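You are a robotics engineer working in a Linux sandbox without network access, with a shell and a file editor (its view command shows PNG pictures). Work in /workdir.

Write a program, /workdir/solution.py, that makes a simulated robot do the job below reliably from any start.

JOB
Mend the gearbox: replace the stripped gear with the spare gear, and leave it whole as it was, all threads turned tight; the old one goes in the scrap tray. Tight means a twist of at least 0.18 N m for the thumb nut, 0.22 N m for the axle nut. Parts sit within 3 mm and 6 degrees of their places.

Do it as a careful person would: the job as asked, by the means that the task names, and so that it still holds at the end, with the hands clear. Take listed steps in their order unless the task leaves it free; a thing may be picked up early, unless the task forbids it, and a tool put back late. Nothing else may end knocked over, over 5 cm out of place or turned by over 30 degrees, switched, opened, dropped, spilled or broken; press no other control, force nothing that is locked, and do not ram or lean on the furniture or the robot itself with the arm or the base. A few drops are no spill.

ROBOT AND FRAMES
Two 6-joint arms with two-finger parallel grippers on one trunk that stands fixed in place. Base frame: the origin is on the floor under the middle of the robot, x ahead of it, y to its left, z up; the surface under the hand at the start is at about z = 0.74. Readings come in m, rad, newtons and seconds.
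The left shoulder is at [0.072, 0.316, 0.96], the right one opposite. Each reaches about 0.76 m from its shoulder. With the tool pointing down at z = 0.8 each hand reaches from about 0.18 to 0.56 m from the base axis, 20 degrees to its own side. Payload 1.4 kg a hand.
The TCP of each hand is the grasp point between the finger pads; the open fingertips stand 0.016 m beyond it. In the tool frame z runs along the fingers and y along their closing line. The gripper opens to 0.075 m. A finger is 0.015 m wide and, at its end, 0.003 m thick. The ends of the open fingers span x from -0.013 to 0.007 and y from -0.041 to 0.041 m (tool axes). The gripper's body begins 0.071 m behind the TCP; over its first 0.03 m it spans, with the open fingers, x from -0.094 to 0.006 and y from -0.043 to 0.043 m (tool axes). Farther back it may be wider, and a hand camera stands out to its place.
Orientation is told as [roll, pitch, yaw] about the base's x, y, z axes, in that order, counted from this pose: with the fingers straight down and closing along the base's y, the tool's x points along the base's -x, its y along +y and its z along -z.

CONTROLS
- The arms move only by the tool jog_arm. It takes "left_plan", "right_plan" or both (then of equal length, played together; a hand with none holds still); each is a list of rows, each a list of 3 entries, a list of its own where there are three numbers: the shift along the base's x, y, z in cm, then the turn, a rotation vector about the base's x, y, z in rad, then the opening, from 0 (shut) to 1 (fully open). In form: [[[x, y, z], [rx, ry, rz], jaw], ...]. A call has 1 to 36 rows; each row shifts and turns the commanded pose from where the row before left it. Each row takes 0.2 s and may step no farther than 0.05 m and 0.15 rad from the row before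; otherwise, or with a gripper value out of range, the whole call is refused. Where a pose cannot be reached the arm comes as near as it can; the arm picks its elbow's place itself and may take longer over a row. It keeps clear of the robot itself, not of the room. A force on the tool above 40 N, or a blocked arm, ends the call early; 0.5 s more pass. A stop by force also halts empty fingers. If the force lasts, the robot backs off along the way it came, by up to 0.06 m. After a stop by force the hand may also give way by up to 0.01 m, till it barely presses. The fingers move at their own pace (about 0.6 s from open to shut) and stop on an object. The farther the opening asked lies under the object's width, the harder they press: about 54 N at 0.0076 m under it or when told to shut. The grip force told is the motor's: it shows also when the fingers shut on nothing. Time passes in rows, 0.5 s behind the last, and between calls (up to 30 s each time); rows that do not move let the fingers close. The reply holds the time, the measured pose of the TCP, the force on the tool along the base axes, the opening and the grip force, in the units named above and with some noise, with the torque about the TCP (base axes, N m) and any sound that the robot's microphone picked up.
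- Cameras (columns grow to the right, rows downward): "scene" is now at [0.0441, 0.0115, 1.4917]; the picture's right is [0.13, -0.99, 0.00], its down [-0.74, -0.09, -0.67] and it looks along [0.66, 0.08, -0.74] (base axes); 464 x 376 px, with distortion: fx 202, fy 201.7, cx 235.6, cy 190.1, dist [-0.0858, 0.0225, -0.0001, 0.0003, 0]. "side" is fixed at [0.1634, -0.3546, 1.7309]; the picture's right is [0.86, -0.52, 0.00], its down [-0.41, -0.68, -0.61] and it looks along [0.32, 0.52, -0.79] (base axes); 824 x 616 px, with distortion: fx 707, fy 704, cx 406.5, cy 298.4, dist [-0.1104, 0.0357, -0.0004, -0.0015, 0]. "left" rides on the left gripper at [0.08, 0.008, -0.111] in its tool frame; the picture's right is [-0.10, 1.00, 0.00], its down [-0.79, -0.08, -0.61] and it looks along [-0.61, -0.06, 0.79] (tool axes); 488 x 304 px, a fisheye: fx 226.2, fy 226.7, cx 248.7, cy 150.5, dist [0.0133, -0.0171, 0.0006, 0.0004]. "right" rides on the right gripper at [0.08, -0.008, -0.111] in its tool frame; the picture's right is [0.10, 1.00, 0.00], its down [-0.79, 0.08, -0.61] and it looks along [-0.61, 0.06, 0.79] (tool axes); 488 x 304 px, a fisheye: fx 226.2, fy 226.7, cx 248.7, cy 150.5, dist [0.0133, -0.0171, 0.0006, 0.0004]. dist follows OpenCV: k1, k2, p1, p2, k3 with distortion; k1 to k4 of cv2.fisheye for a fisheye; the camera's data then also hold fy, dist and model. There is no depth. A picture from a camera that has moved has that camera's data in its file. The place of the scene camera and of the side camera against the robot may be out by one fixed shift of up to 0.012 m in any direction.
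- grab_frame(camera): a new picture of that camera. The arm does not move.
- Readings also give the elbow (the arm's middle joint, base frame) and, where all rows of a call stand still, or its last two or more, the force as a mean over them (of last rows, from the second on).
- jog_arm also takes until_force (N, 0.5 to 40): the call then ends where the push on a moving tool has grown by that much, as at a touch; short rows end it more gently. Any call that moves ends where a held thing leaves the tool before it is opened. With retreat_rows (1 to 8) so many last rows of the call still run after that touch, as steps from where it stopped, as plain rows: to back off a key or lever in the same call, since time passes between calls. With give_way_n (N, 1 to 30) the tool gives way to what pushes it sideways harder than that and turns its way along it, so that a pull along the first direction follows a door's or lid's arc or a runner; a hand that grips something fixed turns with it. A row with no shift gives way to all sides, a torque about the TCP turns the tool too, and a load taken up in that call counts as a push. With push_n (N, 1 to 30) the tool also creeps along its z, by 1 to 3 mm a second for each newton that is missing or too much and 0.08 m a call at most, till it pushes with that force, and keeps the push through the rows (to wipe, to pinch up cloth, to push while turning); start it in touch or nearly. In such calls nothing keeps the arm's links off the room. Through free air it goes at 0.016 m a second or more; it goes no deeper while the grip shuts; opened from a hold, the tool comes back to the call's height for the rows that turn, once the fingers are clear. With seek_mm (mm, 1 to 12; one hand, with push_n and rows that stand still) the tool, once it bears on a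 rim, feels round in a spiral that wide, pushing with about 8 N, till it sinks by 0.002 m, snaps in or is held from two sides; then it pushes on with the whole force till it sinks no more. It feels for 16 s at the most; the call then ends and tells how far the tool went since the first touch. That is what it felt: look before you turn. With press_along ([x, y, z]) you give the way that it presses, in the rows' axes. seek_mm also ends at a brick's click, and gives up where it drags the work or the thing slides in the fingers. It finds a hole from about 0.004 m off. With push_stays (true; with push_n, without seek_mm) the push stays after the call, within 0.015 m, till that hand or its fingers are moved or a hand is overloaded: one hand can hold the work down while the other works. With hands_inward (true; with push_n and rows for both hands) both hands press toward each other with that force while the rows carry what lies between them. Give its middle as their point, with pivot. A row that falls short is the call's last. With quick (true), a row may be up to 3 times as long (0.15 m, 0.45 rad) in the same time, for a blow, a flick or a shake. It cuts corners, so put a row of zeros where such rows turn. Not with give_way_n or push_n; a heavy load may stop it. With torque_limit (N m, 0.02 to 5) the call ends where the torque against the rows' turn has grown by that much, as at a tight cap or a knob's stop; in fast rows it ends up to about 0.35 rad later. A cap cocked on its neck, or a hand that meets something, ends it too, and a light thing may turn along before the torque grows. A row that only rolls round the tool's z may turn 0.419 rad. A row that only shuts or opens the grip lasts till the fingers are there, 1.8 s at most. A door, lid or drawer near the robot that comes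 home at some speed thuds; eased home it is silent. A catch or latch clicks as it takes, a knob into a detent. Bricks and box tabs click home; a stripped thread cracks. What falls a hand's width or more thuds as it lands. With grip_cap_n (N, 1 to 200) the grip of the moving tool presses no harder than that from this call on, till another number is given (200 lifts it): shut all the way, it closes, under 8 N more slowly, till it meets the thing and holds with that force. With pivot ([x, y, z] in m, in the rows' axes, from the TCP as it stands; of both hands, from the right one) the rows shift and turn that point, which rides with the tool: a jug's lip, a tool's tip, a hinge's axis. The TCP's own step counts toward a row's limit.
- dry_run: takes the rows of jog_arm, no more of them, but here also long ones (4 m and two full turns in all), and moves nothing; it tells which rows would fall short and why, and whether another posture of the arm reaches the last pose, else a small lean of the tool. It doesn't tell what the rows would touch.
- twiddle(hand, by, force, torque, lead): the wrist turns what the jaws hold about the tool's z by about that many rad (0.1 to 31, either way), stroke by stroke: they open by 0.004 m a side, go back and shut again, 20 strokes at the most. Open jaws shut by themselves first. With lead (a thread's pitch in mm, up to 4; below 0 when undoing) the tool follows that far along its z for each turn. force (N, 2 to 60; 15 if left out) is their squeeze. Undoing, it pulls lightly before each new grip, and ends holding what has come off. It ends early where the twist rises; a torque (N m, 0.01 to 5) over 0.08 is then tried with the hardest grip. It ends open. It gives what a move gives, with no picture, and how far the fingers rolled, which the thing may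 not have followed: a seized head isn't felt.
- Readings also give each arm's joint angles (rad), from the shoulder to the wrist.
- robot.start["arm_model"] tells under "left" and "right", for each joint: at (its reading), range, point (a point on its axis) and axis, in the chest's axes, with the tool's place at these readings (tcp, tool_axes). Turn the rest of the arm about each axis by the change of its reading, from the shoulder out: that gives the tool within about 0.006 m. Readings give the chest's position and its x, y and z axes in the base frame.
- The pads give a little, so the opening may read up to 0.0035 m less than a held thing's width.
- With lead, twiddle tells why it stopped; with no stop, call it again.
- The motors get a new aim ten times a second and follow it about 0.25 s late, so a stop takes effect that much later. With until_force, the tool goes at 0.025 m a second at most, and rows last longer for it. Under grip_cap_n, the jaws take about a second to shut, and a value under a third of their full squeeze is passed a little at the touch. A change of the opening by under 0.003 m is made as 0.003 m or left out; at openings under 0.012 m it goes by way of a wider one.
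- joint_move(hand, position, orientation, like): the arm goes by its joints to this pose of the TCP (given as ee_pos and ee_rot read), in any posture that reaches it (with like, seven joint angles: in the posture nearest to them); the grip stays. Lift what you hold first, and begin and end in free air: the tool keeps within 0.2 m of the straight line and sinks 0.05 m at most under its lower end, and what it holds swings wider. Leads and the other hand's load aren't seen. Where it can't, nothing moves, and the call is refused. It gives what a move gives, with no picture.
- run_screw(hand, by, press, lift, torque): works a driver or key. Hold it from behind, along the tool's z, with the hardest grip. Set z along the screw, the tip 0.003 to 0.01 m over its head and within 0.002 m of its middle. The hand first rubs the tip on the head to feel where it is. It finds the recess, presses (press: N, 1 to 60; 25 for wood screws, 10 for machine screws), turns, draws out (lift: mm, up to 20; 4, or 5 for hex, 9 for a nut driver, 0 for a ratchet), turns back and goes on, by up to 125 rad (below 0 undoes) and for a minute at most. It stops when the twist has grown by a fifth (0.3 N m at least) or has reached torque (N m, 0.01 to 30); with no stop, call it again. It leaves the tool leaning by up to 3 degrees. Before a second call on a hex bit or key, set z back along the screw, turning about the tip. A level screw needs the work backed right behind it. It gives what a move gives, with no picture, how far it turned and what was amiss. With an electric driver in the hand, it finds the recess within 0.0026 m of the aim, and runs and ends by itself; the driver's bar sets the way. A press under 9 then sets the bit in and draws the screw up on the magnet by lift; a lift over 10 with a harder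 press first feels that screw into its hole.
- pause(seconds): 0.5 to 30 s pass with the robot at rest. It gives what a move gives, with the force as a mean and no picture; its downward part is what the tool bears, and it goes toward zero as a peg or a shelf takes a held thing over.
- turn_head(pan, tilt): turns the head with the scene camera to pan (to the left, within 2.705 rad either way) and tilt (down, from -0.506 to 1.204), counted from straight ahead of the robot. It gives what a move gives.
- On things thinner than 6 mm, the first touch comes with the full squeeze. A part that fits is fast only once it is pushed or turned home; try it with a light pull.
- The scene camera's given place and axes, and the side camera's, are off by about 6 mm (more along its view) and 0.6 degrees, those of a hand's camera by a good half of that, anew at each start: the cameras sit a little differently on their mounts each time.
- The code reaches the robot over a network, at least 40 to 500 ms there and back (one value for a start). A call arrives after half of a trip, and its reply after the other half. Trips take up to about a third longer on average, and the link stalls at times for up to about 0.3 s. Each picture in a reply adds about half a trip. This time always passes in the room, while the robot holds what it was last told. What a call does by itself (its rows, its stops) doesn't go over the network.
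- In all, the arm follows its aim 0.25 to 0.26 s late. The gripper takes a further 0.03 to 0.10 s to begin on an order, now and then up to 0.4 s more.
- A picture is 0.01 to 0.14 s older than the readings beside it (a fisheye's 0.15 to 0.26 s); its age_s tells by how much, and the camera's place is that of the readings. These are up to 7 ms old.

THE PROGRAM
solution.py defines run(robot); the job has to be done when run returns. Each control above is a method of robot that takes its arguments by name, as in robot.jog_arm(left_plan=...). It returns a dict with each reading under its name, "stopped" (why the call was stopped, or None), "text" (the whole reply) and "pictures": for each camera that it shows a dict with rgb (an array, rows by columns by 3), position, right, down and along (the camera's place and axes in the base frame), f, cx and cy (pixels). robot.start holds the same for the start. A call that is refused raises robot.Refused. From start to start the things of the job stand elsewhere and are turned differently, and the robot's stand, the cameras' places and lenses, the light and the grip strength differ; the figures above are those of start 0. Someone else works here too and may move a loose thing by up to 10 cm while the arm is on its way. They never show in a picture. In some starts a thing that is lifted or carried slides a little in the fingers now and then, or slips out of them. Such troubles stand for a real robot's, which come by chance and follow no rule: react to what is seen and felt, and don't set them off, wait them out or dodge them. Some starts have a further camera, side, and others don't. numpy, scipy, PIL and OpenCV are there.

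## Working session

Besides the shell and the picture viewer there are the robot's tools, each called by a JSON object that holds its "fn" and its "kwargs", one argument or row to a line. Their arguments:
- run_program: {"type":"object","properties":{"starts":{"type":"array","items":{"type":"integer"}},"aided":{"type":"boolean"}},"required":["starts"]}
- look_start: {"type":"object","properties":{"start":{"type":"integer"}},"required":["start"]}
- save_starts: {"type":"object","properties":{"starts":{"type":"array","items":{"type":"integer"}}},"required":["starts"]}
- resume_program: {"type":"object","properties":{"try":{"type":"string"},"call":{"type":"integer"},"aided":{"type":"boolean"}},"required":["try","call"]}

Start 0 reads:
time_s: 0.0
left_ee_pos: [0.1881, 0.5218, 0.8802]
left_ee_rot: [-0.03, 0.021, 0.018]
left_wrist_force: [0.2, -0.4, 0.4]
left_torque: [0.05, -0.04, -0.01]
left_width: 0.075
left_gripper_force: 0.0
left_joint angles: [-0.913, 0.148, 0.0, 2.077, 0.951, 1.569, -0.895]
left_elbow: [0.0959, 0.3471, 1.221]
right_ee_pos: [0.3991, -0.3048, 0.8831]
right_ee_rot: [-0.007, -0.015, 0.009]
right_wrist_force: [0.6, -0.1, 0.1]
right_torque: [0.03, 0.02, -0.03]
right_width: 0.075
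right_gripper_force: 0.1
right_joint angles: [-0.009, 0.463, 0.0, 1.639, 1.025, 1.578, -0.017]
right_elbow: [0.1982, -0.3009, 1.1962]
chest position: [0.0002, -0.0, 0.96]
chest axes: [[1.0, 0.0, 0.0], [0.0, 1.0, 0.0], [0.0, 0.0, 1.0]]
head pan, tilt: [0.127, 0.836]
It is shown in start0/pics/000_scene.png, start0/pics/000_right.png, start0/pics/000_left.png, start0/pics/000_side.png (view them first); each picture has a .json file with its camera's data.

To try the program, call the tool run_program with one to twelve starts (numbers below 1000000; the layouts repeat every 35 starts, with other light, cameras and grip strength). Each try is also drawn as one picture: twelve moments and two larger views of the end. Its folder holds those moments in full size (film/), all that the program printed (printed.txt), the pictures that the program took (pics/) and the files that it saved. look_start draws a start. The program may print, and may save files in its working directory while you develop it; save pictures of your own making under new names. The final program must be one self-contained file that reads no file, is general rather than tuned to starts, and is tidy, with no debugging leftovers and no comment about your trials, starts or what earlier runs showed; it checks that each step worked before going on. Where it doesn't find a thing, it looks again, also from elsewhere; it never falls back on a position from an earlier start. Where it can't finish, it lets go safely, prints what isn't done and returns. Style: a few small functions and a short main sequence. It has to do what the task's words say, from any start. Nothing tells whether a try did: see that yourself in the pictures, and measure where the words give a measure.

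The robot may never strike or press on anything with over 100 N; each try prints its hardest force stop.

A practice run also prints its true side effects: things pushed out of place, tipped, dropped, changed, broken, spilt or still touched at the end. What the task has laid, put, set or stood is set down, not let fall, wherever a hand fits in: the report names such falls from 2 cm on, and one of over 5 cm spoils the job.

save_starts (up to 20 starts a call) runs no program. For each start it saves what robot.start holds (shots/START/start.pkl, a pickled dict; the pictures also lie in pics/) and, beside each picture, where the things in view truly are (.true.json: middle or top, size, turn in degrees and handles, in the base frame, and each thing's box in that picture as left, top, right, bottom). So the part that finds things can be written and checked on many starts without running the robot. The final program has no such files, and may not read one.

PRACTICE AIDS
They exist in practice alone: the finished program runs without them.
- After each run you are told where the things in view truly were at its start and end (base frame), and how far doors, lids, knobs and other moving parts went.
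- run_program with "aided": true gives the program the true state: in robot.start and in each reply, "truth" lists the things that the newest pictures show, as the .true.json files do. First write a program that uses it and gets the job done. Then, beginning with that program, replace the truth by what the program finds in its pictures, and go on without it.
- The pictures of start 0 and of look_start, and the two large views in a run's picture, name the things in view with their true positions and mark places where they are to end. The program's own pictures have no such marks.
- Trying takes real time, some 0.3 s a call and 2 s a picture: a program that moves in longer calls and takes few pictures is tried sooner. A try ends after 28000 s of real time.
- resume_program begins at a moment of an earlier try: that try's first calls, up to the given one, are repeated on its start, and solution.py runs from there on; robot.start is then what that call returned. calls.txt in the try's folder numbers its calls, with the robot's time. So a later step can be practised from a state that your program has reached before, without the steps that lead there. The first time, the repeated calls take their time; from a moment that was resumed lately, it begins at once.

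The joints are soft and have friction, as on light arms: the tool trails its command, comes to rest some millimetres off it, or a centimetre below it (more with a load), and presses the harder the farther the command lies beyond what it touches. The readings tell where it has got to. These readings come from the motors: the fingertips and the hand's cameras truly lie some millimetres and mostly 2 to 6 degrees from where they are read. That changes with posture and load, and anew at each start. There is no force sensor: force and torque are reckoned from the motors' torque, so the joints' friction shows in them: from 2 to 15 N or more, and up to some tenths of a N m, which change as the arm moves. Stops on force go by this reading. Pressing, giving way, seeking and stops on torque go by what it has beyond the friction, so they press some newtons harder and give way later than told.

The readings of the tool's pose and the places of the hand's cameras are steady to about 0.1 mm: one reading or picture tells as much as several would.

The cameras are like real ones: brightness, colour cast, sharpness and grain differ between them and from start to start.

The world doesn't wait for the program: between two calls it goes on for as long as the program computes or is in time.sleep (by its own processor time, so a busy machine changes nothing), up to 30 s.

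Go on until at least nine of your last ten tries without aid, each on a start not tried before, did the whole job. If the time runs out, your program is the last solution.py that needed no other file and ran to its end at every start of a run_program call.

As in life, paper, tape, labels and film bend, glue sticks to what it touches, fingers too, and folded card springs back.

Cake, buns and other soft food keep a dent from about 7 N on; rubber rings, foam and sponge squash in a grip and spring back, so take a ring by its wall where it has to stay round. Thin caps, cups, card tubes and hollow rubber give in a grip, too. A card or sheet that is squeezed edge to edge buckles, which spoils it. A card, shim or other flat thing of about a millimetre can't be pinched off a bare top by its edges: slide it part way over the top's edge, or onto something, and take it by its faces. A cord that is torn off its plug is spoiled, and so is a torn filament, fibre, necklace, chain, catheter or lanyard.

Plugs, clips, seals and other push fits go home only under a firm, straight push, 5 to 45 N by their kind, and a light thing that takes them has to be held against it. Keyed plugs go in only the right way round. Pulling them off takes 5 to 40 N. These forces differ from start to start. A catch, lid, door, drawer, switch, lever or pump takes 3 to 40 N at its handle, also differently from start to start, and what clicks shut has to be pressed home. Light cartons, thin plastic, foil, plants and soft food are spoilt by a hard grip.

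```bash
cd /workdir; ls -laR . | head -50; for f in start0/pics/*.json; do echo $f; cat $f; echo; done; nproc; free -g; python3 --version
```

```text
.:
total 16
drwxr-xr-x  4 agent agent 4096 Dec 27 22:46 .
drwxr-xr-x 22 root  root  4096 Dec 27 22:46 ..
drwxr-xr-x  2 agent agent 4096 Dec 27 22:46 pics
drwxr-xr-x  3 agent agent 4096 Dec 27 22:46 start0

./pics:
total 8
drwxr-xr-x 2 agent agent 4096 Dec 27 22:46 .
drwxr-xr-x 4 agent agent 4096 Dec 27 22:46 ..

./start0:
total 12
drwxr-xr-x 3 agent agent 4096 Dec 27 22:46 .
drwxr-xr-x 4 agent agent 4096 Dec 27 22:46 ..
drwxr-xr-x 2 agent agent 4096 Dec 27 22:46 pics

./start0/pics:
total 1160
drwxr-xr-x 2 agent agent   4096 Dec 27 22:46 .
drwxr-xr-x 3 agent agent   4096 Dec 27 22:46 ..
-rw-r--r-- 1 agent agent    274 Jan  1  1970 000_left.json
-rw-r--r-- 1 agent agent 186633 Jan  1  1970 000_left.png
-rw-r--r-- 1 agent agent    276 Jan  1  1970 000_right.json
-rw-r--r-- 1 agent agent 176253 Jan  1  1970 000_right.png
-rw-r--r-- 1 agent agent    274 Jan  1  1970 000_scene.json
-rw-r--r-- 1 agent agent 232884 Jan  1  1970 000_scene.png
-rw-r--r-- 1 agent agent    278 Jan  1  1970 000_side.json
-rw-r--r-- 1 agent agent 557188 Jan  1  1970 000_side.png
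start0/pics/000_left.json
{"position": [0.1099, 0.531, 0.9925], "right": [0.079, 0.9964, -0.0323], "down": [0.8006, -0.0441, 0.5976], "along": [0.5939, -0.0732, -0.8011], "f": 226.2, "cx": 248.7, "cy": 150.5, "fy": 226.7, "dist": [0.0133, -0.0171, 0.0006, 0.0004], "model": "fisheye", "age_s": 0.193}
start0/pics/000_right.json
{"position": [0.3171, -0.3135, 0.9932], "right": [-0.1066, 0.9942, -0.0101], "down": [0.7765, 0.0896, 0.6238], "along": [0.6211, 0.0587, -0.7815], "f": 226.2, "cx": 248.7, "cy": 150.5, "fy": 226.7, "dist": [0.0133, -0.0171, 0.0006, 0.0004], "model": "fisheye", "age_s": 0.185}
start0/pics/000_scene.json
{"position": [0.0441, 0.0115, 1.4917], "right": [0.1264, -0.992, 0.0], "down": [-0.7364, -0.0938, -0.67], "along": [0.6646, 0.0847, -0.7424], "f": 202.0, "cx": 235.6, "cy": 190.1, "fy": 201.7, "dist": [-0.0858, 0.0225, -0.0001, 0.0003, 0], "model": "radial", "age_s": 0.031}
start0/pics/000_side.json
{"position": [0.1634, -0.3546, 1.7309], "right": [0.8557, -0.5174, 0.0], "down": [-0.4098, -0.6776, -0.6106], "along": [0.316, 0.5225, -0.7919], "f": 707.0, "cx": 406.5, "cy": 298.4, "fy": 704.0, "dist": [-0.1104, 0.0357, -0.0004, -0.0015, 0], "model": "radial", "age_s": 0.017}
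2
               total        used        free      shared  buff/cache   available
Mem:               3           0           3           0           0           3
Swap:              0           0           0
Python 3.13.15
```

View /workdir/start0/pics/000_scene.png

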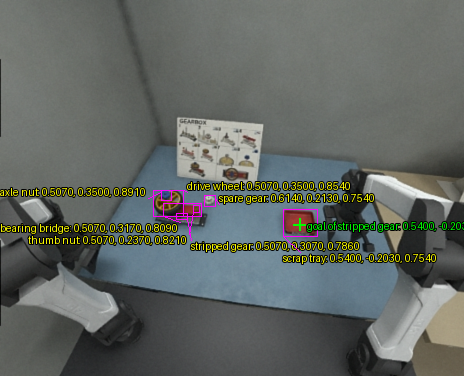

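View /workdir/start0/pics/000_side.png

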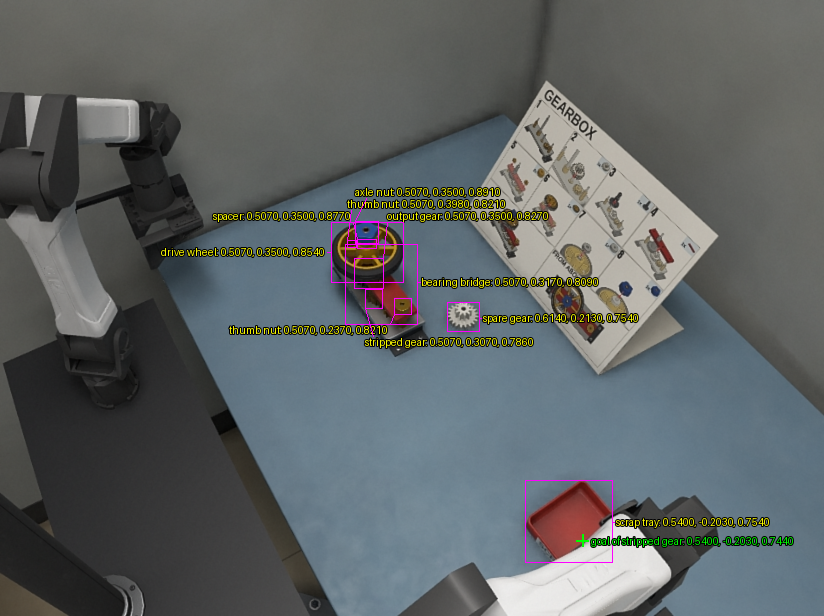

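View /workdir/start0/pics/000_right.png

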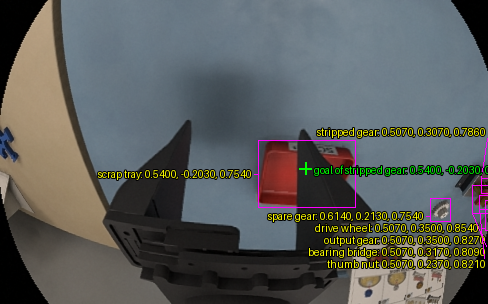

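View /workdir/start0/pics/000_left.png

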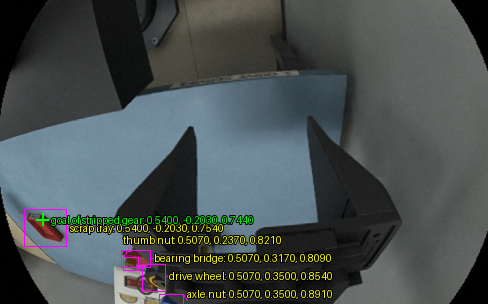

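{"fn": "save_starts", "kwargs": {
  "starts": [0,1,2,3,4,5,6,7,8,9,10,11,12,13,14,15,16,17,18,19]
}}

```text
shots/0: start.pkl, pics/000_scene.true.json, pics/000_right.true.json, pics/000_left.true.json, pics/000_side.true.json
shots/1: start.pkl, pics/000_scene.true.json, pics/000_right.true.json, pics/000_left.true.json, pics/000_side.true.json
shots/2: start.pkl, pics/000_scene.true.json, pics/000_right.true.json, pics/000_left.true.json, pics/000_side.true.json
shots/3: start.pkl, pics/000_scene.true.json, pics/000_right.true.json, pics/000_left.true.json, pics/000_side.true.json
shots/4: start.pkl, pics/000_scene.true.json, pics/000_right.true.json, pics/000_left.true.json, pics/000_side.true.json
shots/5: start.pkl, pics/000_scene.true.json, pics/000_right.true.json, pics/000_left.true.json, pics/000_side.true.json
shots/6: start.pkl, pics/000_scene.true.json, pics/000_right.true.json, pics/000_left.true.json, pics/000_side.true.json
shots/7: start.pkl, pics/000_scene.true.json, pics/000_right.true.json, pics/000_left.true.json, pics/000_side.true.json
shots/8: start.pkl, pics/000_scene.true.json, pics/000_right.true.json, pics/000_left.true.json, pics/000_side.true.json
shots/9: start.pkl, pics/000_scene.true.json, pics/000_right.true.json, pics/000_left.true.json, pics/000_side.true.json
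shots/10: start.pkl, pics/000_scene.true.json, pics/000_right.true.json, pics/000_left.true.json, pics/000_side.true.json
shots/11: start.pkl, pics/000_scene.true.json, pics/000_right.true.json, pics/000_left.true.json, pics/000_side.true.json
shots/12: start.pkl, pics/000_scene.true.json, pics/000_right.true.json, pics/000_left.true.json, pics/000_side.true.json
shots/13: start.pkl, pics/000_scene.true.json, pics/000_right.true.json, pics/000_left.true.json, pics/000_side.true.json
shots/14: start.pkl, pics/000_scene.true.json, pics/000_right.true.json, pics/000_left.true.json, pics/000_side.true.json
shots/15: start.pkl, pics/000_scene.true.json, pics/000_right.true.json, pics/000_left.true.json, pics/000_side.true.json
shots/16: start.pkl, pics/000_scene.true.json, pics/000_right.true.json, pics/000_left.true.json, pics/000_side.true.json
shots/17: start.pkl, pics/000_scene.true.json, pics/000_right.true.json, pics/000_left.true.json, pics/000_side.true.json
shots/18: start.pkl, pics/000_scene.true.json, pics/000_right.true.json, pics/000_left.true.json, pics/000_side.true.json
shots/19: start.pkl, pics/000_scene.true.json, pics/000_right.true.json, pics/000_left.true.json, pics/000_side.true.json
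```

{"fn": "save_starts", "kwargs": {
  "starts": [20,21,22,23,24,25,26,27,28,29,30,31,32,33,34]
}}

```text
shots/20: start.pkl, pics/000_scene.true.json, pics/000_right.true.json, pics/000_left.true.json, pics/000_side.true.json
shots/21: start.pkl, pics/000_scene.true.json, pics/000_right.true.json, pics/000_left.true.json, pics/000_side.true.json
shots/22: start.pkl, pics/000_scene.true.json, pics/000_right.true.json, pics/000_left.true.json, pics/000_side.true.json
shots/23: start.pkl, pics/000_scene.true.json, pics/000_right.true.json, pics/000_left.true.json, pics/000_side.true.json
shots/24: start.pkl, pics/000_scene.true.json, pics/000_right.true.json, pics/000_left.true.json, pics/000_side.true.json
shots/25: start.pkl, pics/000_scene.true.json, pics/000_right.true.json, pics/000_left.true.json, pics/000_side.true.json
shots/26: start.pkl, pics/000_scene.true.json, pics/000_right.true.json, pics/000_left.true.json, pics/000_side.true.json
shots/27: start.pkl, pics/000_scene.true.json, pics/000_right.true.json, pics/000_left.true.json, pics/000_side.true.json
shots/28: start.pkl, pics/000_scene.true.json, pics/000_right.true.json, pics/000_left.true.json, pics/000_side.true.json
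shots/29: start.pkl, pics/000_scene.true.json, pics/000_right.true.json, pics/000_left.true.json, pics/000_side.true.json
shots/30: start.pkl, pics/000_scene.true.json, pics/000_right.true.json, pics/000_left.true.json, pics/000_side.true.json
shots/31: start.pkl, pics/000_scene.true.json, pics/000_right.true.json, pics/000_left.true.json, pics/000_side.true.json
shots/32: start.pkl, pics/000_scene.true.json, pics/000_right.true.json, pics/000_left.true.json, pics/000_side.true.json
shots/33: start.pkl, pics/000_scene.true.json, pics/000_right.true.json, pics/000_left.true.json, pics/000_side.true.json
shots/34: start.pkl, pics/000_scene.true.json, pics/000_right.true.json, pics/000_left.true.json, pics/000_side.true.json
```

```bash
cd /workdir; ls shots/0 shots/0/pics shots/1/pics; cat shots/0/pics/000_side.true.json; python3 -c "
import pickle
d=pickle.load(open('shots/0/start.pkl','rb'))
for k,v in d.items():
    if k=='pictures':
        for c,p in v.items(): print(c,{a:(b if a!='rgb' else b.shape) for a,b in p.items()})
    else: print(k,repr(v))
"; pip list 2>/dev/null
```

```text
shots/0:
pics
start.pkl

shots/0/pics:
000_left.json
000_left.png
000_left.true.json
000_right.json
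000_right.png
000_right.true.json
000_scene.json
000_scene.png
000_scene.true.json
000_side.json
000_side.png
000_side.true.json

shots/1/pics:
000_left.json
000_left.png
000_left.true.json
000_right.json
000_right.png
000_right.true.json
000_scene.json
000_scene.png
000_scene.true.json
000_side.json
000_side.png
000_side.true.json
{"time_s": 0.0, "things": [{"name": "spare gear", "centre": [0.614, 0.213, 0.754], "size": [0.054, 0.054, 0.029], "yaw": -5.0, "tilt": 0, "foot_top_z": [0.74, 0.769], "box": [447, 302, 479, 331]}, {"name": "output gear", "centre": [0.507, 0.35, 0.827], "size": [0.064, 0.064, 0.078], "yaw": -90.0, "tilt": 0, "foot_top_z": [0.788, 0.866], "box": [354, 258, 383, 288]}, {"name": "drive wheel", "centre": [0.507, 0.35, 0.854], "size": [0.118, 0.12, 0.036], "yaw": -90.0, "tilt": 0, "foot_top_z": [0.836, 0.872], "box": [331, 222, 403, 282]}, {"name": "bearing bridge", "centre": [0.507, 0.317, 0.809], "size": [0.189, 0.042, 0.01], "yaw": -90.0, "tilt": 0, "foot_top_z": [0.804, 0.814], "box": [345, 244, 417, 324]}, {"name": "spacer", "centre": [0.507, 0.35, 0.877], "size": [0.029, 0.029, 0.009], "yaw": -90.0, "tilt": 0, "foot_top_z": [0.873, 0.882], "box": [357, 239, 376, 248]}, {"name": "thumb nut", "centre": [0.507, 0.398, 0.821], "size": [0.026, 0.026, 0.015], "yaw": -90.0, "tilt": 0, "foot_top_z": [0.814, 0.829], "box": [347, 240, 356, 247]}, {"name": "thumb nut", "centre": [0.507, 0.237, 0.821], "size": [0.026, 0.026, 0.015], "yaw": -90.0, "tilt": 0, "foot_top_z": [0.814, 0.829], "box": [394, 298, 411, 314]}, {"name": "axle nut", "centre": [0.507, 0.35, 0.891], "size": [0.037, 0.039, 0.019], "yaw": -90.0, "tilt": 0, "foot_top_z": [0.882, 0.901], "box": [355, 221, 378, 243]}, {"name": "stripped gear", "centre": [0.507, 0.307, 0.786], "size": [0.054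, 0.054, 0.029], "yaw": -90.0, "tilt": 0, "foot_top_z": [0.772, 0.801], "box": [365, 289, 382, 308]}, {"name": "scrap tray", "top": [0.54, -0.203, 0.744], "size": [0.116, 0.096], "yaw": -88.0}, {"name": "scrap tray", "centre": [0.54, -0.203, 0.754], "size": [0.13, 0.11, 0.028], "yaw": -88.0, "tilt": 0, "foot_top_z": [0.74, 0.768], "box": [525, 480, 612, 562]}]}stopped None
text 'time_s: 0.0\nleft_ee_pos: [0.1881, 0.5218, 0.8802]\nleft_ee_rot: [-0.03, 0.021, 0.018]\nleft_wrist_force: [0.2, -0.4, 0.4]\nleft_torque: [0.05, -0.04, -0.01]\nleft_width: 0.075\nleft_gripper_force: 0.0\nleft_joint angles: [-0.913, 0.148, 0.0, 2.077, 0.951, 1.569, -0.895]\nleft_elbow: [0.0959, 0.3471, 1.221]\nright_ee_pos: [0.3991, -0.3048, 0.8831]\nright_ee_rot: [-0.007, -0.015, 0.009]\nright_wrist_force: [0.6, -0.1, 0.1]\nright_torque: [0.03, 0.02, -0.03]\nright_width: 0.075\nright_gripper_force: 0.1\nright_joint angles: [-0.009, 0.463, 0.0, 1.639, 1.025, 1.578, -0.017]\nright_elbow: [0.1982, -0.3009, 1.1962]\nchest position: [0.0002, -0.0, 0.96]\nchest axes: [[1.0, 0.0, 0.0], [0.0, 1.0, 0.0], [0.0, 0.0, 1.0]]\nhead pan, tilt: [0.127, 0.836]'
time_s 0.0
left_ee_pos [0.1881, 0.5218, 0.8802]
left_ee_rot [-0.03, 0.021, 0.018]
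left_wrist_force [0.2, -0.4, 0.4]
left_torque [0.05, -0.04, -0.01]
left_width 0.075
left_gripper_force 0.0
left_joint angles [-0.913, 0.148, 0.0, 2.077, 0.951, 1.569, -0.895]
left_elbow [0.0959, 0.3471, 1.221]
right_ee_pos [0.3991, -0.3048, 0.8831]
right_ee_rot [-0.007, -0.015, 0.009]
right_wrist_force [0.6, -0.1, 0.1]
right_torque [0.03, 0.02, -0.03]
right_width 0.075
right_gripper_force 0.1
right_joint angles [-0.009, 0.463, 0.0, 1.639, 1.025, 1.578, -0.017]
right_elbow [0.1982, -0.3009, 1.1962]
chest position [0.0002, -0.0, 0.96]
chest axes [[1.0, 0.0, 0.0], [0.0, 1.0, 0.0], [0.0, 0.0, 1.0]]
head pan, tilt [0.127, 0.836]
scene {'position': array([0.0441, 0.0115, 1.4917]), 'right': array([ 0.1264, -0.992 ,  0.    ]), 'down': array([-0.7364, -0.0938, -0.67  ]), 'along': array([ 0.6646,  0.0847, -0.7424]), 'f': 202.0, 'cx': 235.6, 'cy': 190.1, 'fy': 201.7, 'dist': array([-0.0858,  0.0225, -0.0001,  0.0003,  0.    ]), 'model': 'radial', 'age_s': 0.031, 'rgb': (376, 464, 3)}
right {'position': array([ 0.3171, -0.3135,  0.9932]), 'right': array([-0.1066,  0.9942, -0.0101]), 'down': array([0.7765, 0.0896, 0.6238]), 'along': array([ 0.6211,  0.0587, -0.7815]), 'f': 226.2, 'cx': 248.7, 'cy': 150.5, 'fy': 226.7, 'dist': array([ 0.0133, -0.0171,  0.0006,  0.0004]), 'model': 'fisheye', 'age_s': 0.185, 'rgb': (304, 488, 3)}
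left {'position': array([0.1099, 0.531 , 0.9925]), 'right': array([ 0.079 ,  0.9964, -0.0323]), 'down': array([ 0.8006, -0.0441,  0.5976]), 'along': array([ 0.5939, -0.0732, -0.8011]), 'f': 226.2, 'cx': 248.7, 'cy': 150.5, 'fy': 226.7, 'dist': array([ 0.0133, -0.0171,  0.0006,  0.0004]), 'model': 'fisheye', 'age_s': 0.193, 'rgb': (304, 488, 3)}
side {'position': array([ 0.1634, -0.3546,  1.7309]), 'right': array([ 0.8557, -0.5174,  0.    ]), 'down': array([-0.4098, -0.6776, -0.6106]), 'along': array([ 0.316 ,  0.5225, -0.7919]), 'f': 707.0, 'cx': 406.5, 'cy': 298.4, 'fy': 704.0, 'dist': array([-0.1104,  0.0357, -0.0004, -0.0015,  0.    ]), 'model': 'radial', 'age_s': 0.017, 'rgb': (616, 824, 3)}
arm_model {'left': {'at': [-0.91368, 0.14818, 0.00017, 2.07712, 0.95208, 1.56923, -0.89588], 'range': [[-2.58309, 3.01942], [-1.53589, 2.05949], [0.0, 0.0], [0.03491, 3.05433], [-1.53589, 1.53589], [0.03491, 3.10669], [-2.05949, 2.05949]], 'point': [[0.06, 0.3, -0.0409], [0.0722, 0.3158, 0.0], [0.0722, 0.3158, 0.0], [0.0961, 0.3467, 0.2611], [0.2371, 0.5295, 0.1596], [0.2596, 0.5587, 0.0842], [0.2347, 0.5264, 0.0503]], 'axis': [[0.0, 0.0, -1.0], [-0.7917, 0.6109, 0.0], [0.0, 0.0, 0.0], [-0.7917, 0.6109, 0.0], [-0.7917, 0.6109, 0.0], [0.6105, 0.7912, -0.0358], [0.0207, 0.0293, 0.9994]], 'slides': [False, False, False, False, False, False, False], 'tcp': [0.1881, 0.5218, -0.0797], 'tool_axes': [[-0.9996, -0.0174, 0.0212], [-0.018, 0.9994, -0.0289], [-0.0207, -0.0293, -0.9994]]}, 'right': {'at': [-0.00855, 0.46269, 0.0, 1.63852, 1.02468, 1.5776, -0.01745], 'range': [[-2.58309, 3.01942], [-1.53589, 2.05949], [0.0, 0.0], [0.03491, 3.05433], [-1.53589, 1.53589], [0.03491, 3.10669], [-2.05949, 2.05949]], 'point': [[0.06, -0.3, -0.0409], [0.08, -0.3001, 0.0], [0.08, -0.3001, 0.0], [0.1978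, -0.3011, 0.2362], [0.4395, -0.3032, 0.164], [0.4802, -0.3036, 0.0907], [0.4412, -0.3035, 0.0547]], 'axis': [[0.0, 0.0, 1.0], [0.0085, 1.0, 0.0], [0.0, 0.0, 0.0], [0.0085, 1.0, 0.0], [0.0085, 1.0, 0.0], [-0.9998, 0.0085, -0.0156], [0.0156, -0.0069, -0.9999]], 'slides': [False, False, False, False, False, False, False], 'tcp': [0.3993, -0.3048, -0.0769], 'tool_axes': [[-0.9998, -0.0089, -0.0155], [-0.0088, 0.9999, -0.007], [0.0156, -0.0069, -0.9999]]}}
```

```bash
cd /workdir; cat > tools_list.py <<'E'
import pickle,json,glob,numpy as np
for s in range(35):
    d=pickle.load(open(f'shots/{s}/start.pkl','rb'))
    th={}
    for f in glob.glob(f'shots/{s}/pics/*.true.json'):
        for t in json.load(open(f))['things']:
            if 'centre' in t: th[(t['name'],tuple(t['centre']))]=t
    print('==',s,d['left_ee_pos'],d['right_ee_pos'],d['head pan, tilt'],d['chest position'],[ (c,d['pictures'][c]['rgb'].shape[:2],d['pictures'][c]['f']) for c in d['pictures']])
    for k in sorted(th):
        t=th[k]; print('   ',t['name'],t['centre'],t['size'],t['yaw'],t['foot_top_z'])
E
python3 tools_list.py > list.txt; head -130 list.txt; python3 -c "import cv2,scipy,numpy;print(cv2.__version__,scipy.__version__,numpy.__version__)"; python3 -c "import matplotlib"; python3 -c "import torch"; python3 -c "import sklearn"; which gcc g++ cc
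```

```text
== 0 [0.1881, 0.5218, 0.8802] [0.3991, -0.3048, 0.8831] [0.127, 0.836] [0.0002, -0.0, 0.96] [('scene', (376, 464), 202.0), ('right', (304, 488), 226.2), ('left', (304, 488), 226.2), ('side', (616, 824), 707.0)]
    axle nut [0.507, 0.35, 0.891] [0.037, 0.039, 0.019] -90.0 [0.882, 0.901]
    bearing bridge [0.507, 0.317, 0.809] [0.189, 0.042, 0.01] -90.0 [0.804, 0.814]
    drive wheel [0.507, 0.35, 0.854] [0.118, 0.12, 0.036] -90.0 [0.836, 0.872]
    output gear [0.507, 0.35, 0.827] [0.064, 0.064, 0.078] -90.0 [0.788, 0.866]
    scrap tray [0.54, -0.203, 0.754] [0.13, 0.11, 0.028] -88.0 [0.74, 0.768]
    spacer [0.507, 0.35, 0.877] [0.029, 0.029, 0.009] -90.0 [0.873, 0.882]
    spare gear [0.614, 0.213, 0.754] [0.054, 0.054, 0.029] -5.0 [0.74, 0.769]
    stripped gear [0.507, 0.307, 0.786] [0.054, 0.054, 0.029] -90.0 [0.772, 0.801]
    thumb nut [0.507, 0.237, 0.821] [0.026, 0.026, 0.015] -90.0 [0.814, 0.829]
    thumb nut [0.507, 0.398, 0.821] [0.026, 0.026, 0.015] -90.0 [0.814, 0.829]
== 1 [0.1741, 0.531, 0.8844] [0.4004, -0.2981, 0.8828] [0.086, 0.948] [-0.0002, -0.0001, 0.9601] [('scene', (376, 464), 246.5), ('right', (304, 488), 226.2), ('left', (304, 488), 226.2), ('side', (616, 824), 763.9)]
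    axle nut [0.457, 0.35, 0.891] [0.037, 0.039, 0.019] -90.0 [0.882, 0.901]
    bearing bridge [0.457, 0.317, 0.809] [0.189, 0.042, 0.01] -90.0 [0.804, 0.814]
    drive wheel [0.457, 0.35, 0.854] [0.118, 0.12, 0.036] -90.0 [0.836, 0.872]
    output gear [0.457, 0.35, 0.827] [0.064, 0.064, 0.078] -90.0 [0.788, 0.866]
    scrap tray [0.618, -0.167, 0.754] [0.13, 0.11, 0.028] -106.0 [0.74, 0.768]
    spacer [0.457, 0.35, 0.877] [0.029, 0.029, 0.009] -90.0 [0.873, 0.882]
    spare gear [0.388, 0.234, 0.754] [0.054, 0.054, 0.029] -78.0 [0.74, 0.769]
    stripped gear [0.457, 0.307, 0.786] [0.054, 0.054, 0.029] -90.0 [0.772, 0.801]
    thumb nut [0.457, 0.237, 0.821] [0.026, 0.026, 0.015] -90.0 [0.814, 0.829]
    thumb nut [0.457, 0.398, 0.821] [0.026, 0.026, 0.015] -90.0 [0.814, 0.829]
== 2 [0.1837, 0.5253, 0.8886] [0.398, -0.3019, 0.8841] [0.227, 1.072] [-0.0001, 0.0001, 0.9601] [('scene', (376, 464), 204.2), ('right', (304, 488), 226.2), ('left', (304, 488), 226.2), ('side', (616, 824), 763.9)]
    axle nut [0.457, 0.35, 0.891] [0.037, 0.039, 0.019] -90.0 [0.882, 0.901]
    bearing bridge [0.457, 0.317, 0.809] [0.189, 0.042, 0.01] -90.0 [0.804, 0.814]
    drive wheel [0.457, 0.35, 0.854] [0.118, 0.12, 0.036] -90.0 [0.836, 0.872]
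    output gear [0.457, 0.35, 0.827] [0.064, 0.064, 0.078] -90.0 [0.788, 0.866]
    scrap tray [0.584, -0.185, 0.754] [0.13, 0.11, 0.028] -65.0 [0.74, 0.768]
    spacer [0.457, 0.35, 0.877] [0.029, 0.029, 0.009] -90.0 [0.873, 0.882]
    spare gear [0.601, 0.185, 0.754] [0.054, 0.054, 0.029] -179.0 [0.74, 0.769]
    stripped gear [0.457, 0.307, 0.786] [0.054, 0.054, 0.029] -90.0 [0.772, 0.801]
    thumb nut [0.457, 0.237, 0.821] [0.026, 0.026, 0.015] -90.0 [0.814, 0.829]
    thumb nut [0.457, 0.398, 0.821] [0.026, 0.026, 0.015] -90.0 [0.814, 0.829]
== 3 [0.1617, 0.5346, 0.8819] [0.3993, -0.2966, 0.8835] [0.307, 0.969] [0.0, -0.0001, 0.9598] [('scene', (376, 464), 218.4), ('right', (304, 488), 226.2), ('left', (304, 488), 226.2), ('side', (616, 824), 605.4)]
    axle nut [0.457, 0.4, 0.891] [0.037, 0.039, 0.019] -90.0 [0.882, 0.901]
    bearing bridge [0.457, 0.367, 0.809] [0.189, 0.042, 0.01] -90.0 [0.804, 0.814]
    drive wheel [0.457, 0.4, 0.854] [0.118, 0.12, 0.036] -90.0 [0.836, 0.872]
    output gear [0.457, 0.4, 0.827] [0.064, 0.064, 0.078] -90.0 [0.788, 0.866]
    scrap tray [0.589, -0.101, 0.754] [0.13, 0.11, 0.028] -124.0 [0.74, 0.768]
    spacer [0.457, 0.4, 0.877] [0.029, 0.029, 0.009] -90.0 [0.873, 0.882]
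    spare gear [0.459, 0.18, 0.754] [0.054, 0.054, 0.029] -82.0 [0.74, 0.769]
    stripped gear [0.457, 0.357, 0.786] [0.054, 0.054, 0.029] -90.0 [0.772, 0.801]
    thumb nut [0.457, 0.287, 0.821] [0.026, 0.026, 0.015] -90.0 [0.814, 0.829]
    thumb nut [0.457, 0.448, 0.821] [0.026, 0.026, 0.015] -90.0 [0.814, 0.829]
== 4 [0.3995, 0.2956, 0.8863] [0.3976, -0.3005, 0.883] [0.25, 0.887] [0.0, -0.0001, 0.9599] [('scene', (376, 464), 218.7), ('right', (304, 488), 226.2), ('left', (304, 488), 226.2), ('side', (616, 824), 557.7)]
    axle nut [0.507, 0.25, 0.891] [0.037, 0.039, 0.019] -90.0 [0.882, 0.901]
    bearing bridge [0.507, 0.217, 0.809] [0.189, 0.042, 0.01] -90.0 [0.804, 0.814]
    drive wheel [0.507, 0.25, 0.854] [0.118, 0.12, 0.036] -90.0 [0.836, 0.872]
    output gear [0.507, 0.25, 0.827] [0.064, 0.064, 0.078] -90.0 [0.788, 0.866]
    scrap tray [0.625, -0.177, 0.754] [0.13, 0.11, 0.028] -107.0 [0.74, 0.768]
    spacer [0.507, 0.25, 0.877] [0.029, 0.029, 0.009] -90.0 [0.873, 0.882]
    spare gear [0.633, 0.081, 0.754] [0.054, 0.054, 0.029] -140.0 [0.74, 0.769]
    stripped gear [0.507, 0.207, 0.786] [0.054, 0.054, 0.029] -90.0 [0.772, 0.801]
    thumb nut [0.507, 0.137, 0.821] [0.026, 0.026, 0.015] -90.0 [0.814, 0.829]
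    thumb nut [0.507, 0.298, 0.821] [0.026, 0.026, 0.015] -90.0 [0.814, 0.829]
== 5 [0.1742, 0.5297, 0.8844] [0.3994, -0.2979, 0.8823] [0.07, 1.182] [0.0002, -0.0001, 0.96] [('scene', (376, 464), 195.2), ('right', (304, 488), 226.2), ('left', (304, 488), 226.2), ('side', (616, 824), 763.9)]
    axle nut [0.457, 0.35, 0.891] [0.037, 0.039, 0.019] -90.0 [0.882, 0.901]
    bearing bridge [0.457, 0.317, 0.809] [0.189, 0.042, 0.01] -90.0 [0.804, 0.814]
    drive wheel [0.457, 0.35, 0.854] [0.118, 0.12, 0.036] -90.0 [0.836, 0.872]
    output gear [0.457, 0.35, 0.827] [0.064, 0.064, 0.078] -90.0 [0.788, 0.866]
    scrap tray [0.598, -0.053, 0.754] [0.13, 0.11, 0.028] -88.0 [0.74, 0.768]
    spacer [0.457, 0.35, 0.877] [0.029, 0.029, 0.009] -90.0 [0.873, 0.882]
    spare gear [0.443, 0.128, 0.754] [0.054, 0.054, 0.029] -30.0 [0.74, 0.769]
    stripped gear [0.457, 0.307, 0.786] [0.054, 0.054, 0.029] -90.0 [0.772, 0.801]
    thumb nut [0.457, 0.237, 0.821] [0.026, 0.026, 0.015] -90.0 [0.814, 0.829]
== 6 [0.4014, 0.2989, 0.8864] [0.3976, -0.2982, 0.8835] [0.305, 1.094] [-0.0001, 0.0, 0.9601] [('scene', (376, 464), 226.0), ('right', (304, 488), 226.2), ('left', (304, 488), 226.2), ('side', (616, 824), 538.9)]
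    axle nut [0.457, 0.25, 0.891] [0.037, 0.039, 0.019] -90.0 [0.882, 0.901]
    bearing bridge [0.457, 0.217, 0.809] [0.189, 0.042, 0.01] -90.0 [0.804, 0.814]
    drive wheel [0.457, 0.25, 0.854] [0.118, 0.12, 0.036] -90.0 [0.836, 0.872]
    leaflet [0.774, -0.044, 0.873] [0.42, 0.193, 0.265] -70.0 [0.74, 1.005]
    output gear [0.457, 0.25, 0.827] [0.064, 0.064, 0.078] -90.0 [0.788, 0.866]
    scrap tray [0.474, -0.041, 0.754] [0.13, 0.11, 0.028] 86.0 [0.74, 0.768]
    spacer [0.457, 0.25, 0.877] [0.029, 0.029, 0.009] -90.0 [0.873, 0.882]
    spare gear [0.334, 0.198, 0.754] [0.054, 0.054, 0.029] 144.0 [0.74, 0.769]
    stripped gear [0.457, 0.207, 0.786] [0.054, 0.054, 0.029] -90.0 [0.772, 0.801]
    thumb nut [0.457, 0.137, 0.821] [0.026, 0.026, 0.015] -90.0 [0.814, 0.829]
    thumb nut [0.457, 0.298, 0.821] [0.026, 0.026, 0.015] -90.0 [0.814, 0.829]
== 7 [0.168, 0.5326, 0.894] [0.3989, -0.3021, 0.8843] [0.154, 0.799] [0.0001, -0.0001, 0.96] [('scene', (376, 464), 215.8), ('right', (304, 488), 226.2), ('left', (304, 488), 226.2), ('side', (616, 824), 763.9)]
    axle nut [0.457, 0.35, 0.891] [0.037, 0.039, 0.019] -90.0 [0.882, 0.901]
    bearing bridge [0.457, 0.317, 0.809] [0.189, 0.042, 0.01] -90.0 [0.804, 0.814]
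    drive wheel [0.457, 0.35, 0.854] [0.118, 0.12, 0.036] -90.0 [0.836, 0.872]
    output gear [0.457, 0.35, 0.827] [0.064, 0.064, 0.078] -90.0 [0.788, 0.866]
    spacer [0.457, 0.35, 0.877] [0.029, 0.029, 0.009] -90.0 [0.873, 0.882]
    spare gear [0.474, 0.105, 0.754] [0.054, 0.054, 0.029] 133.0 [0.74, 0.769]
    stripped gear [0.457, 0.307, 0.786] [0.054, 0.054, 0.029] -90.0 [0.772, 0.801]
    thumb nut [0.457, 0.237, 0.821] [0.026, 0.026, 0.015] -90.0 [0.814, 0.829]
== 8 [0.3997, 0.3002, 0.8824] [0.399, -0.299, 0.8836] [0.361, 1.016] [-0.0, 0.0, 0.9601] [('scene', (376, 464), 205.2), ('right', (304, 488), 226.2), ('left', (304, 488), 226.2), ('side', (616, 824), 630.1)]
    axle nut [0.507, 0.25, 0.891] [0.037, 0.039, 0.019] -90.0 [0.882, 0.901]
    bearing bridge [0.507, 0.217, 0.809] [0.189, 0.042, 0.01] -90.0 [0.804, 0.814]
    drive wheel [0.507, 0.25, 0.854] [0.118, 0.12, 0.036] -90.0 [0.836, 0.872]
    output gear [0.507, 0.25, 0.827] [0.064, 0.064, 0.078] -90.0 [0.788, 0.866]
    scrap tray [0.628, -0.15, 0.754] [0.13, 0.11, 0.028] -106.0 [0.74, 0.768]
    spacer [0.507, 0.25, 0.877] [0.029, 0.029, 0.009] -90.0 [0.873, 0.882]
    spare gear [0.619, 0.119, 0.754] [0.054, 0.054, 0.029] 88.0 [0.74, 0.769]
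    stripped gear [0.507, 0.207, 0.786] [0.054, 0.054, 0.029] -90.0 [0.772, 0.801]
    thumb nut [0.507, 0.137, 0.821] [0.026, 0.026, 0.015] -90.0 [0.814, 0.829]
    thumb nut [0.507, 0.298, 0.821] [0.026, 0.026, 0.015] -90.0 [0.814, 0.829]
== 9 [0.3997, 0.2962, 0.8831] [0.3991, -0.3005, 0.883] [-0.133, 0.969] [-0.0, -0.0, 0.9601] [('scene', (376, 464), 228.5), ('right', (304, 488), 226.2), ('left', (304, 488), 226.2), ('side', (616, 824), 576.5)]
    axle nut [0.507, 0.15, 0.891] [0.037, 0.039, 0.019] -90.0 [0.882, 0.901]
    bearing bridge [0.507, 0.117, 0.809] [0.189, 0.042, 0.01] -90.0 [0.804, 0.814]
    drive wheel [0.507, 0.15, 0.854] [0.118, 0.12, 0.036] -90.0 [0.836, 0.872]
    output gear [0.507, 0.15, 0.827] [0.064, 0.064, 0.078] -90.0 [0.788, 0.866]
    scrap tray [0.491, -0.151, 0.754] [0.13, 0.11, 0.028] -175.0 [0.74, 0.768]
    spacer [0.507, 0.15, 0.877] [0.029, 0.029, 0.009] -90.0 [0.873, 0.882]
    spare gear [0.685, 0.093, 0.754] [0.054, 0.054, 0.029] 82.0 [0.74, 0.769]
    stripped gear [0.507, 0.107, 0.786] [0.054, 0.054, 0.029] -90.0 [0.772, 0.801]
    thumb nut [0.507, 0.037, 0.821] [0.026, 0.026, 0.015] -90.0 [0.814, 0.829]
== 10 [0.1765, 0.5288, 0.8841] [0.4003, -0.2976, 0.8832] [0.281, 0.752] [-0.0001, 0.0001, 0.96] [('scene', (376, 464), 211.7), ('right', (304, 488), 226.2), ('left', (304, 488), 226.2), ('side', (616, 824), 763.9)]
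    axle nut [0.457, 0.35, 0.891] [0.037, 0.039, 0.019] -90.0 [0.882, 0.901]
    bearing bridge [0.457, 0.317, 0.809] [0.189, 0.042, 0.01] -90.0 [0.804, 0.814]
    drive wheel [0.457, 0.35, 0.854] [0.118, 0.12, 0.036] -90.0 [0.836, 0.872]
    output gear [0.457, 0.35, 0.827] [0.064, 0.064, 0.078] -90.0 [0.788, 0.866]
    scrap tray [0.55, -0.09, 0.754] [0.13, 0.11, 0.028] -61.0 [0.74, 0.768]
    spacer [0.457, 0.35, 0.877] [0.029, 0.029, 0.009] -90.0 [0.873, 0.882]
    spare gear [0.532, 0.148, 0.754] [0.054, 0.054, 0.029] -83.0 [0.74, 0.769]
    stripped gear [0.457, 0.307, 0.786] [0.054, 0.054, 0.029] -90.0 [0.772, 0.801]
    thumb nut [0.457, 0.237, 0.821] [0.026, 0.026, 0.015] -90.0 [0.814, 0.829]
== 11 [0.3999, 0.2974, 0.8832] [0.3984, -0.2966, 0.8835] [0.096, 0.911] [-0.0, -0.0001, 0.96] [('scene', (376, 464), 245.0), ('right', (304, 488), 226.2), ('left', (304, 488), 226.2), ('side', (616, 824), 614.0)]
    axle nut [0.507, 0.25, 0.891] [0.037, 0.039, 0.019] -90.0 [0.882, 0.901]
    bearing bridge [0.507, 0.217, 0.809] [0.189, 0.042, 0.01] -90.0 [0.804, 0.814]
    drive wheel [0.507, 0.25, 0.854] [0.118, 0.12, 0.036] -90.0 [0.836, 0.872]
    output gear [0.507, 0.25, 0.827] [0.064, 0.064, 0.078] -90.0 [0.788, 0.866]
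    scrap tray [0.603, -0.067, 0.754] [0.13, 0.11, 0.028] -38.0 [0.74, 0.768]
    spacer [0.507, 0.25, 0.877] [0.029, 0.029, 0.009] -90.0 [0.873, 0.882]
    spare gear [0.403, 0.156, 0.754] [0.054, 0.054, 0.029] -5.0 [0.74, 0.769]
    stripped gear [0.507, 0.207, 0.786] [0.054, 0.054, 0.029] -90.0 [0.772, 0.801]
    thumb nut [0.507, 0.137, 0.821] [0.026, 0.026, 0.015] -90.0 [0.814, 0.829]
    thumb nut [0.507, 0.298, 0.821] [0.026, 0.026, 0.015] -90.0 [0.814, 0.829]
== 12 [0.3987, 0.3039, 0.8833] [0.3981, -0.3018, 0.8839] [0.232, 0.908] [0.0001, -0.0, 0.9599] [('scene', (376, 464), 243.1), ('right', (304, 488), 226.2), ('left', (304, 488), 226.2), ('side', (616, 824), 763.9)]
    axle nut [0.457, 0.3, 0.891] [0.037, 0.039, 0.019] -90.0 [0.882, 0.901]
4.12.0 1.16.1 2.3.5Traceback (most recent call last):
  File "<string>", line 1, in <module>
    import matplotlib
ModuleNotFoundError: No module named 'matplotlib'
Traceback (most recent call last):
  File "<string>", line 1, in <module>
    import torch
ModuleNotFoundError: No module named 'torch'
Traceback (most recent call last):
  File "<string>", line 1, in <module>
    import sklearn
ModuleNotFoundError: No module named 'sklearn'
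which: no gcc in (/usr/local/sbin:/usr/local/bin:/usr/sbin:/usr/bin:/sbin:/bin)
which: no g++ in (/usr/local/sbin:/usr/local/bin:/usr/sbin:/usr/bin:/sbin:/bin)
which: no cc in (/usr/local/sbin:/usr/local/bin:/usr/sbin:/usr/bin:/sbin:/bin)
```

```bash
cd /workdir; mkdir -p tmp; python3 -c "
import cv2
im=cv2.imread('shots/0/pics/000_side.png')
cv2.imwrite('tmp/a.png',cv2.resize(im[70:390,310:730],None,fx=3.5,fy=3.5,interpolation=cv2.INTER_CUBIC))
"
```

```text
(no output)
```

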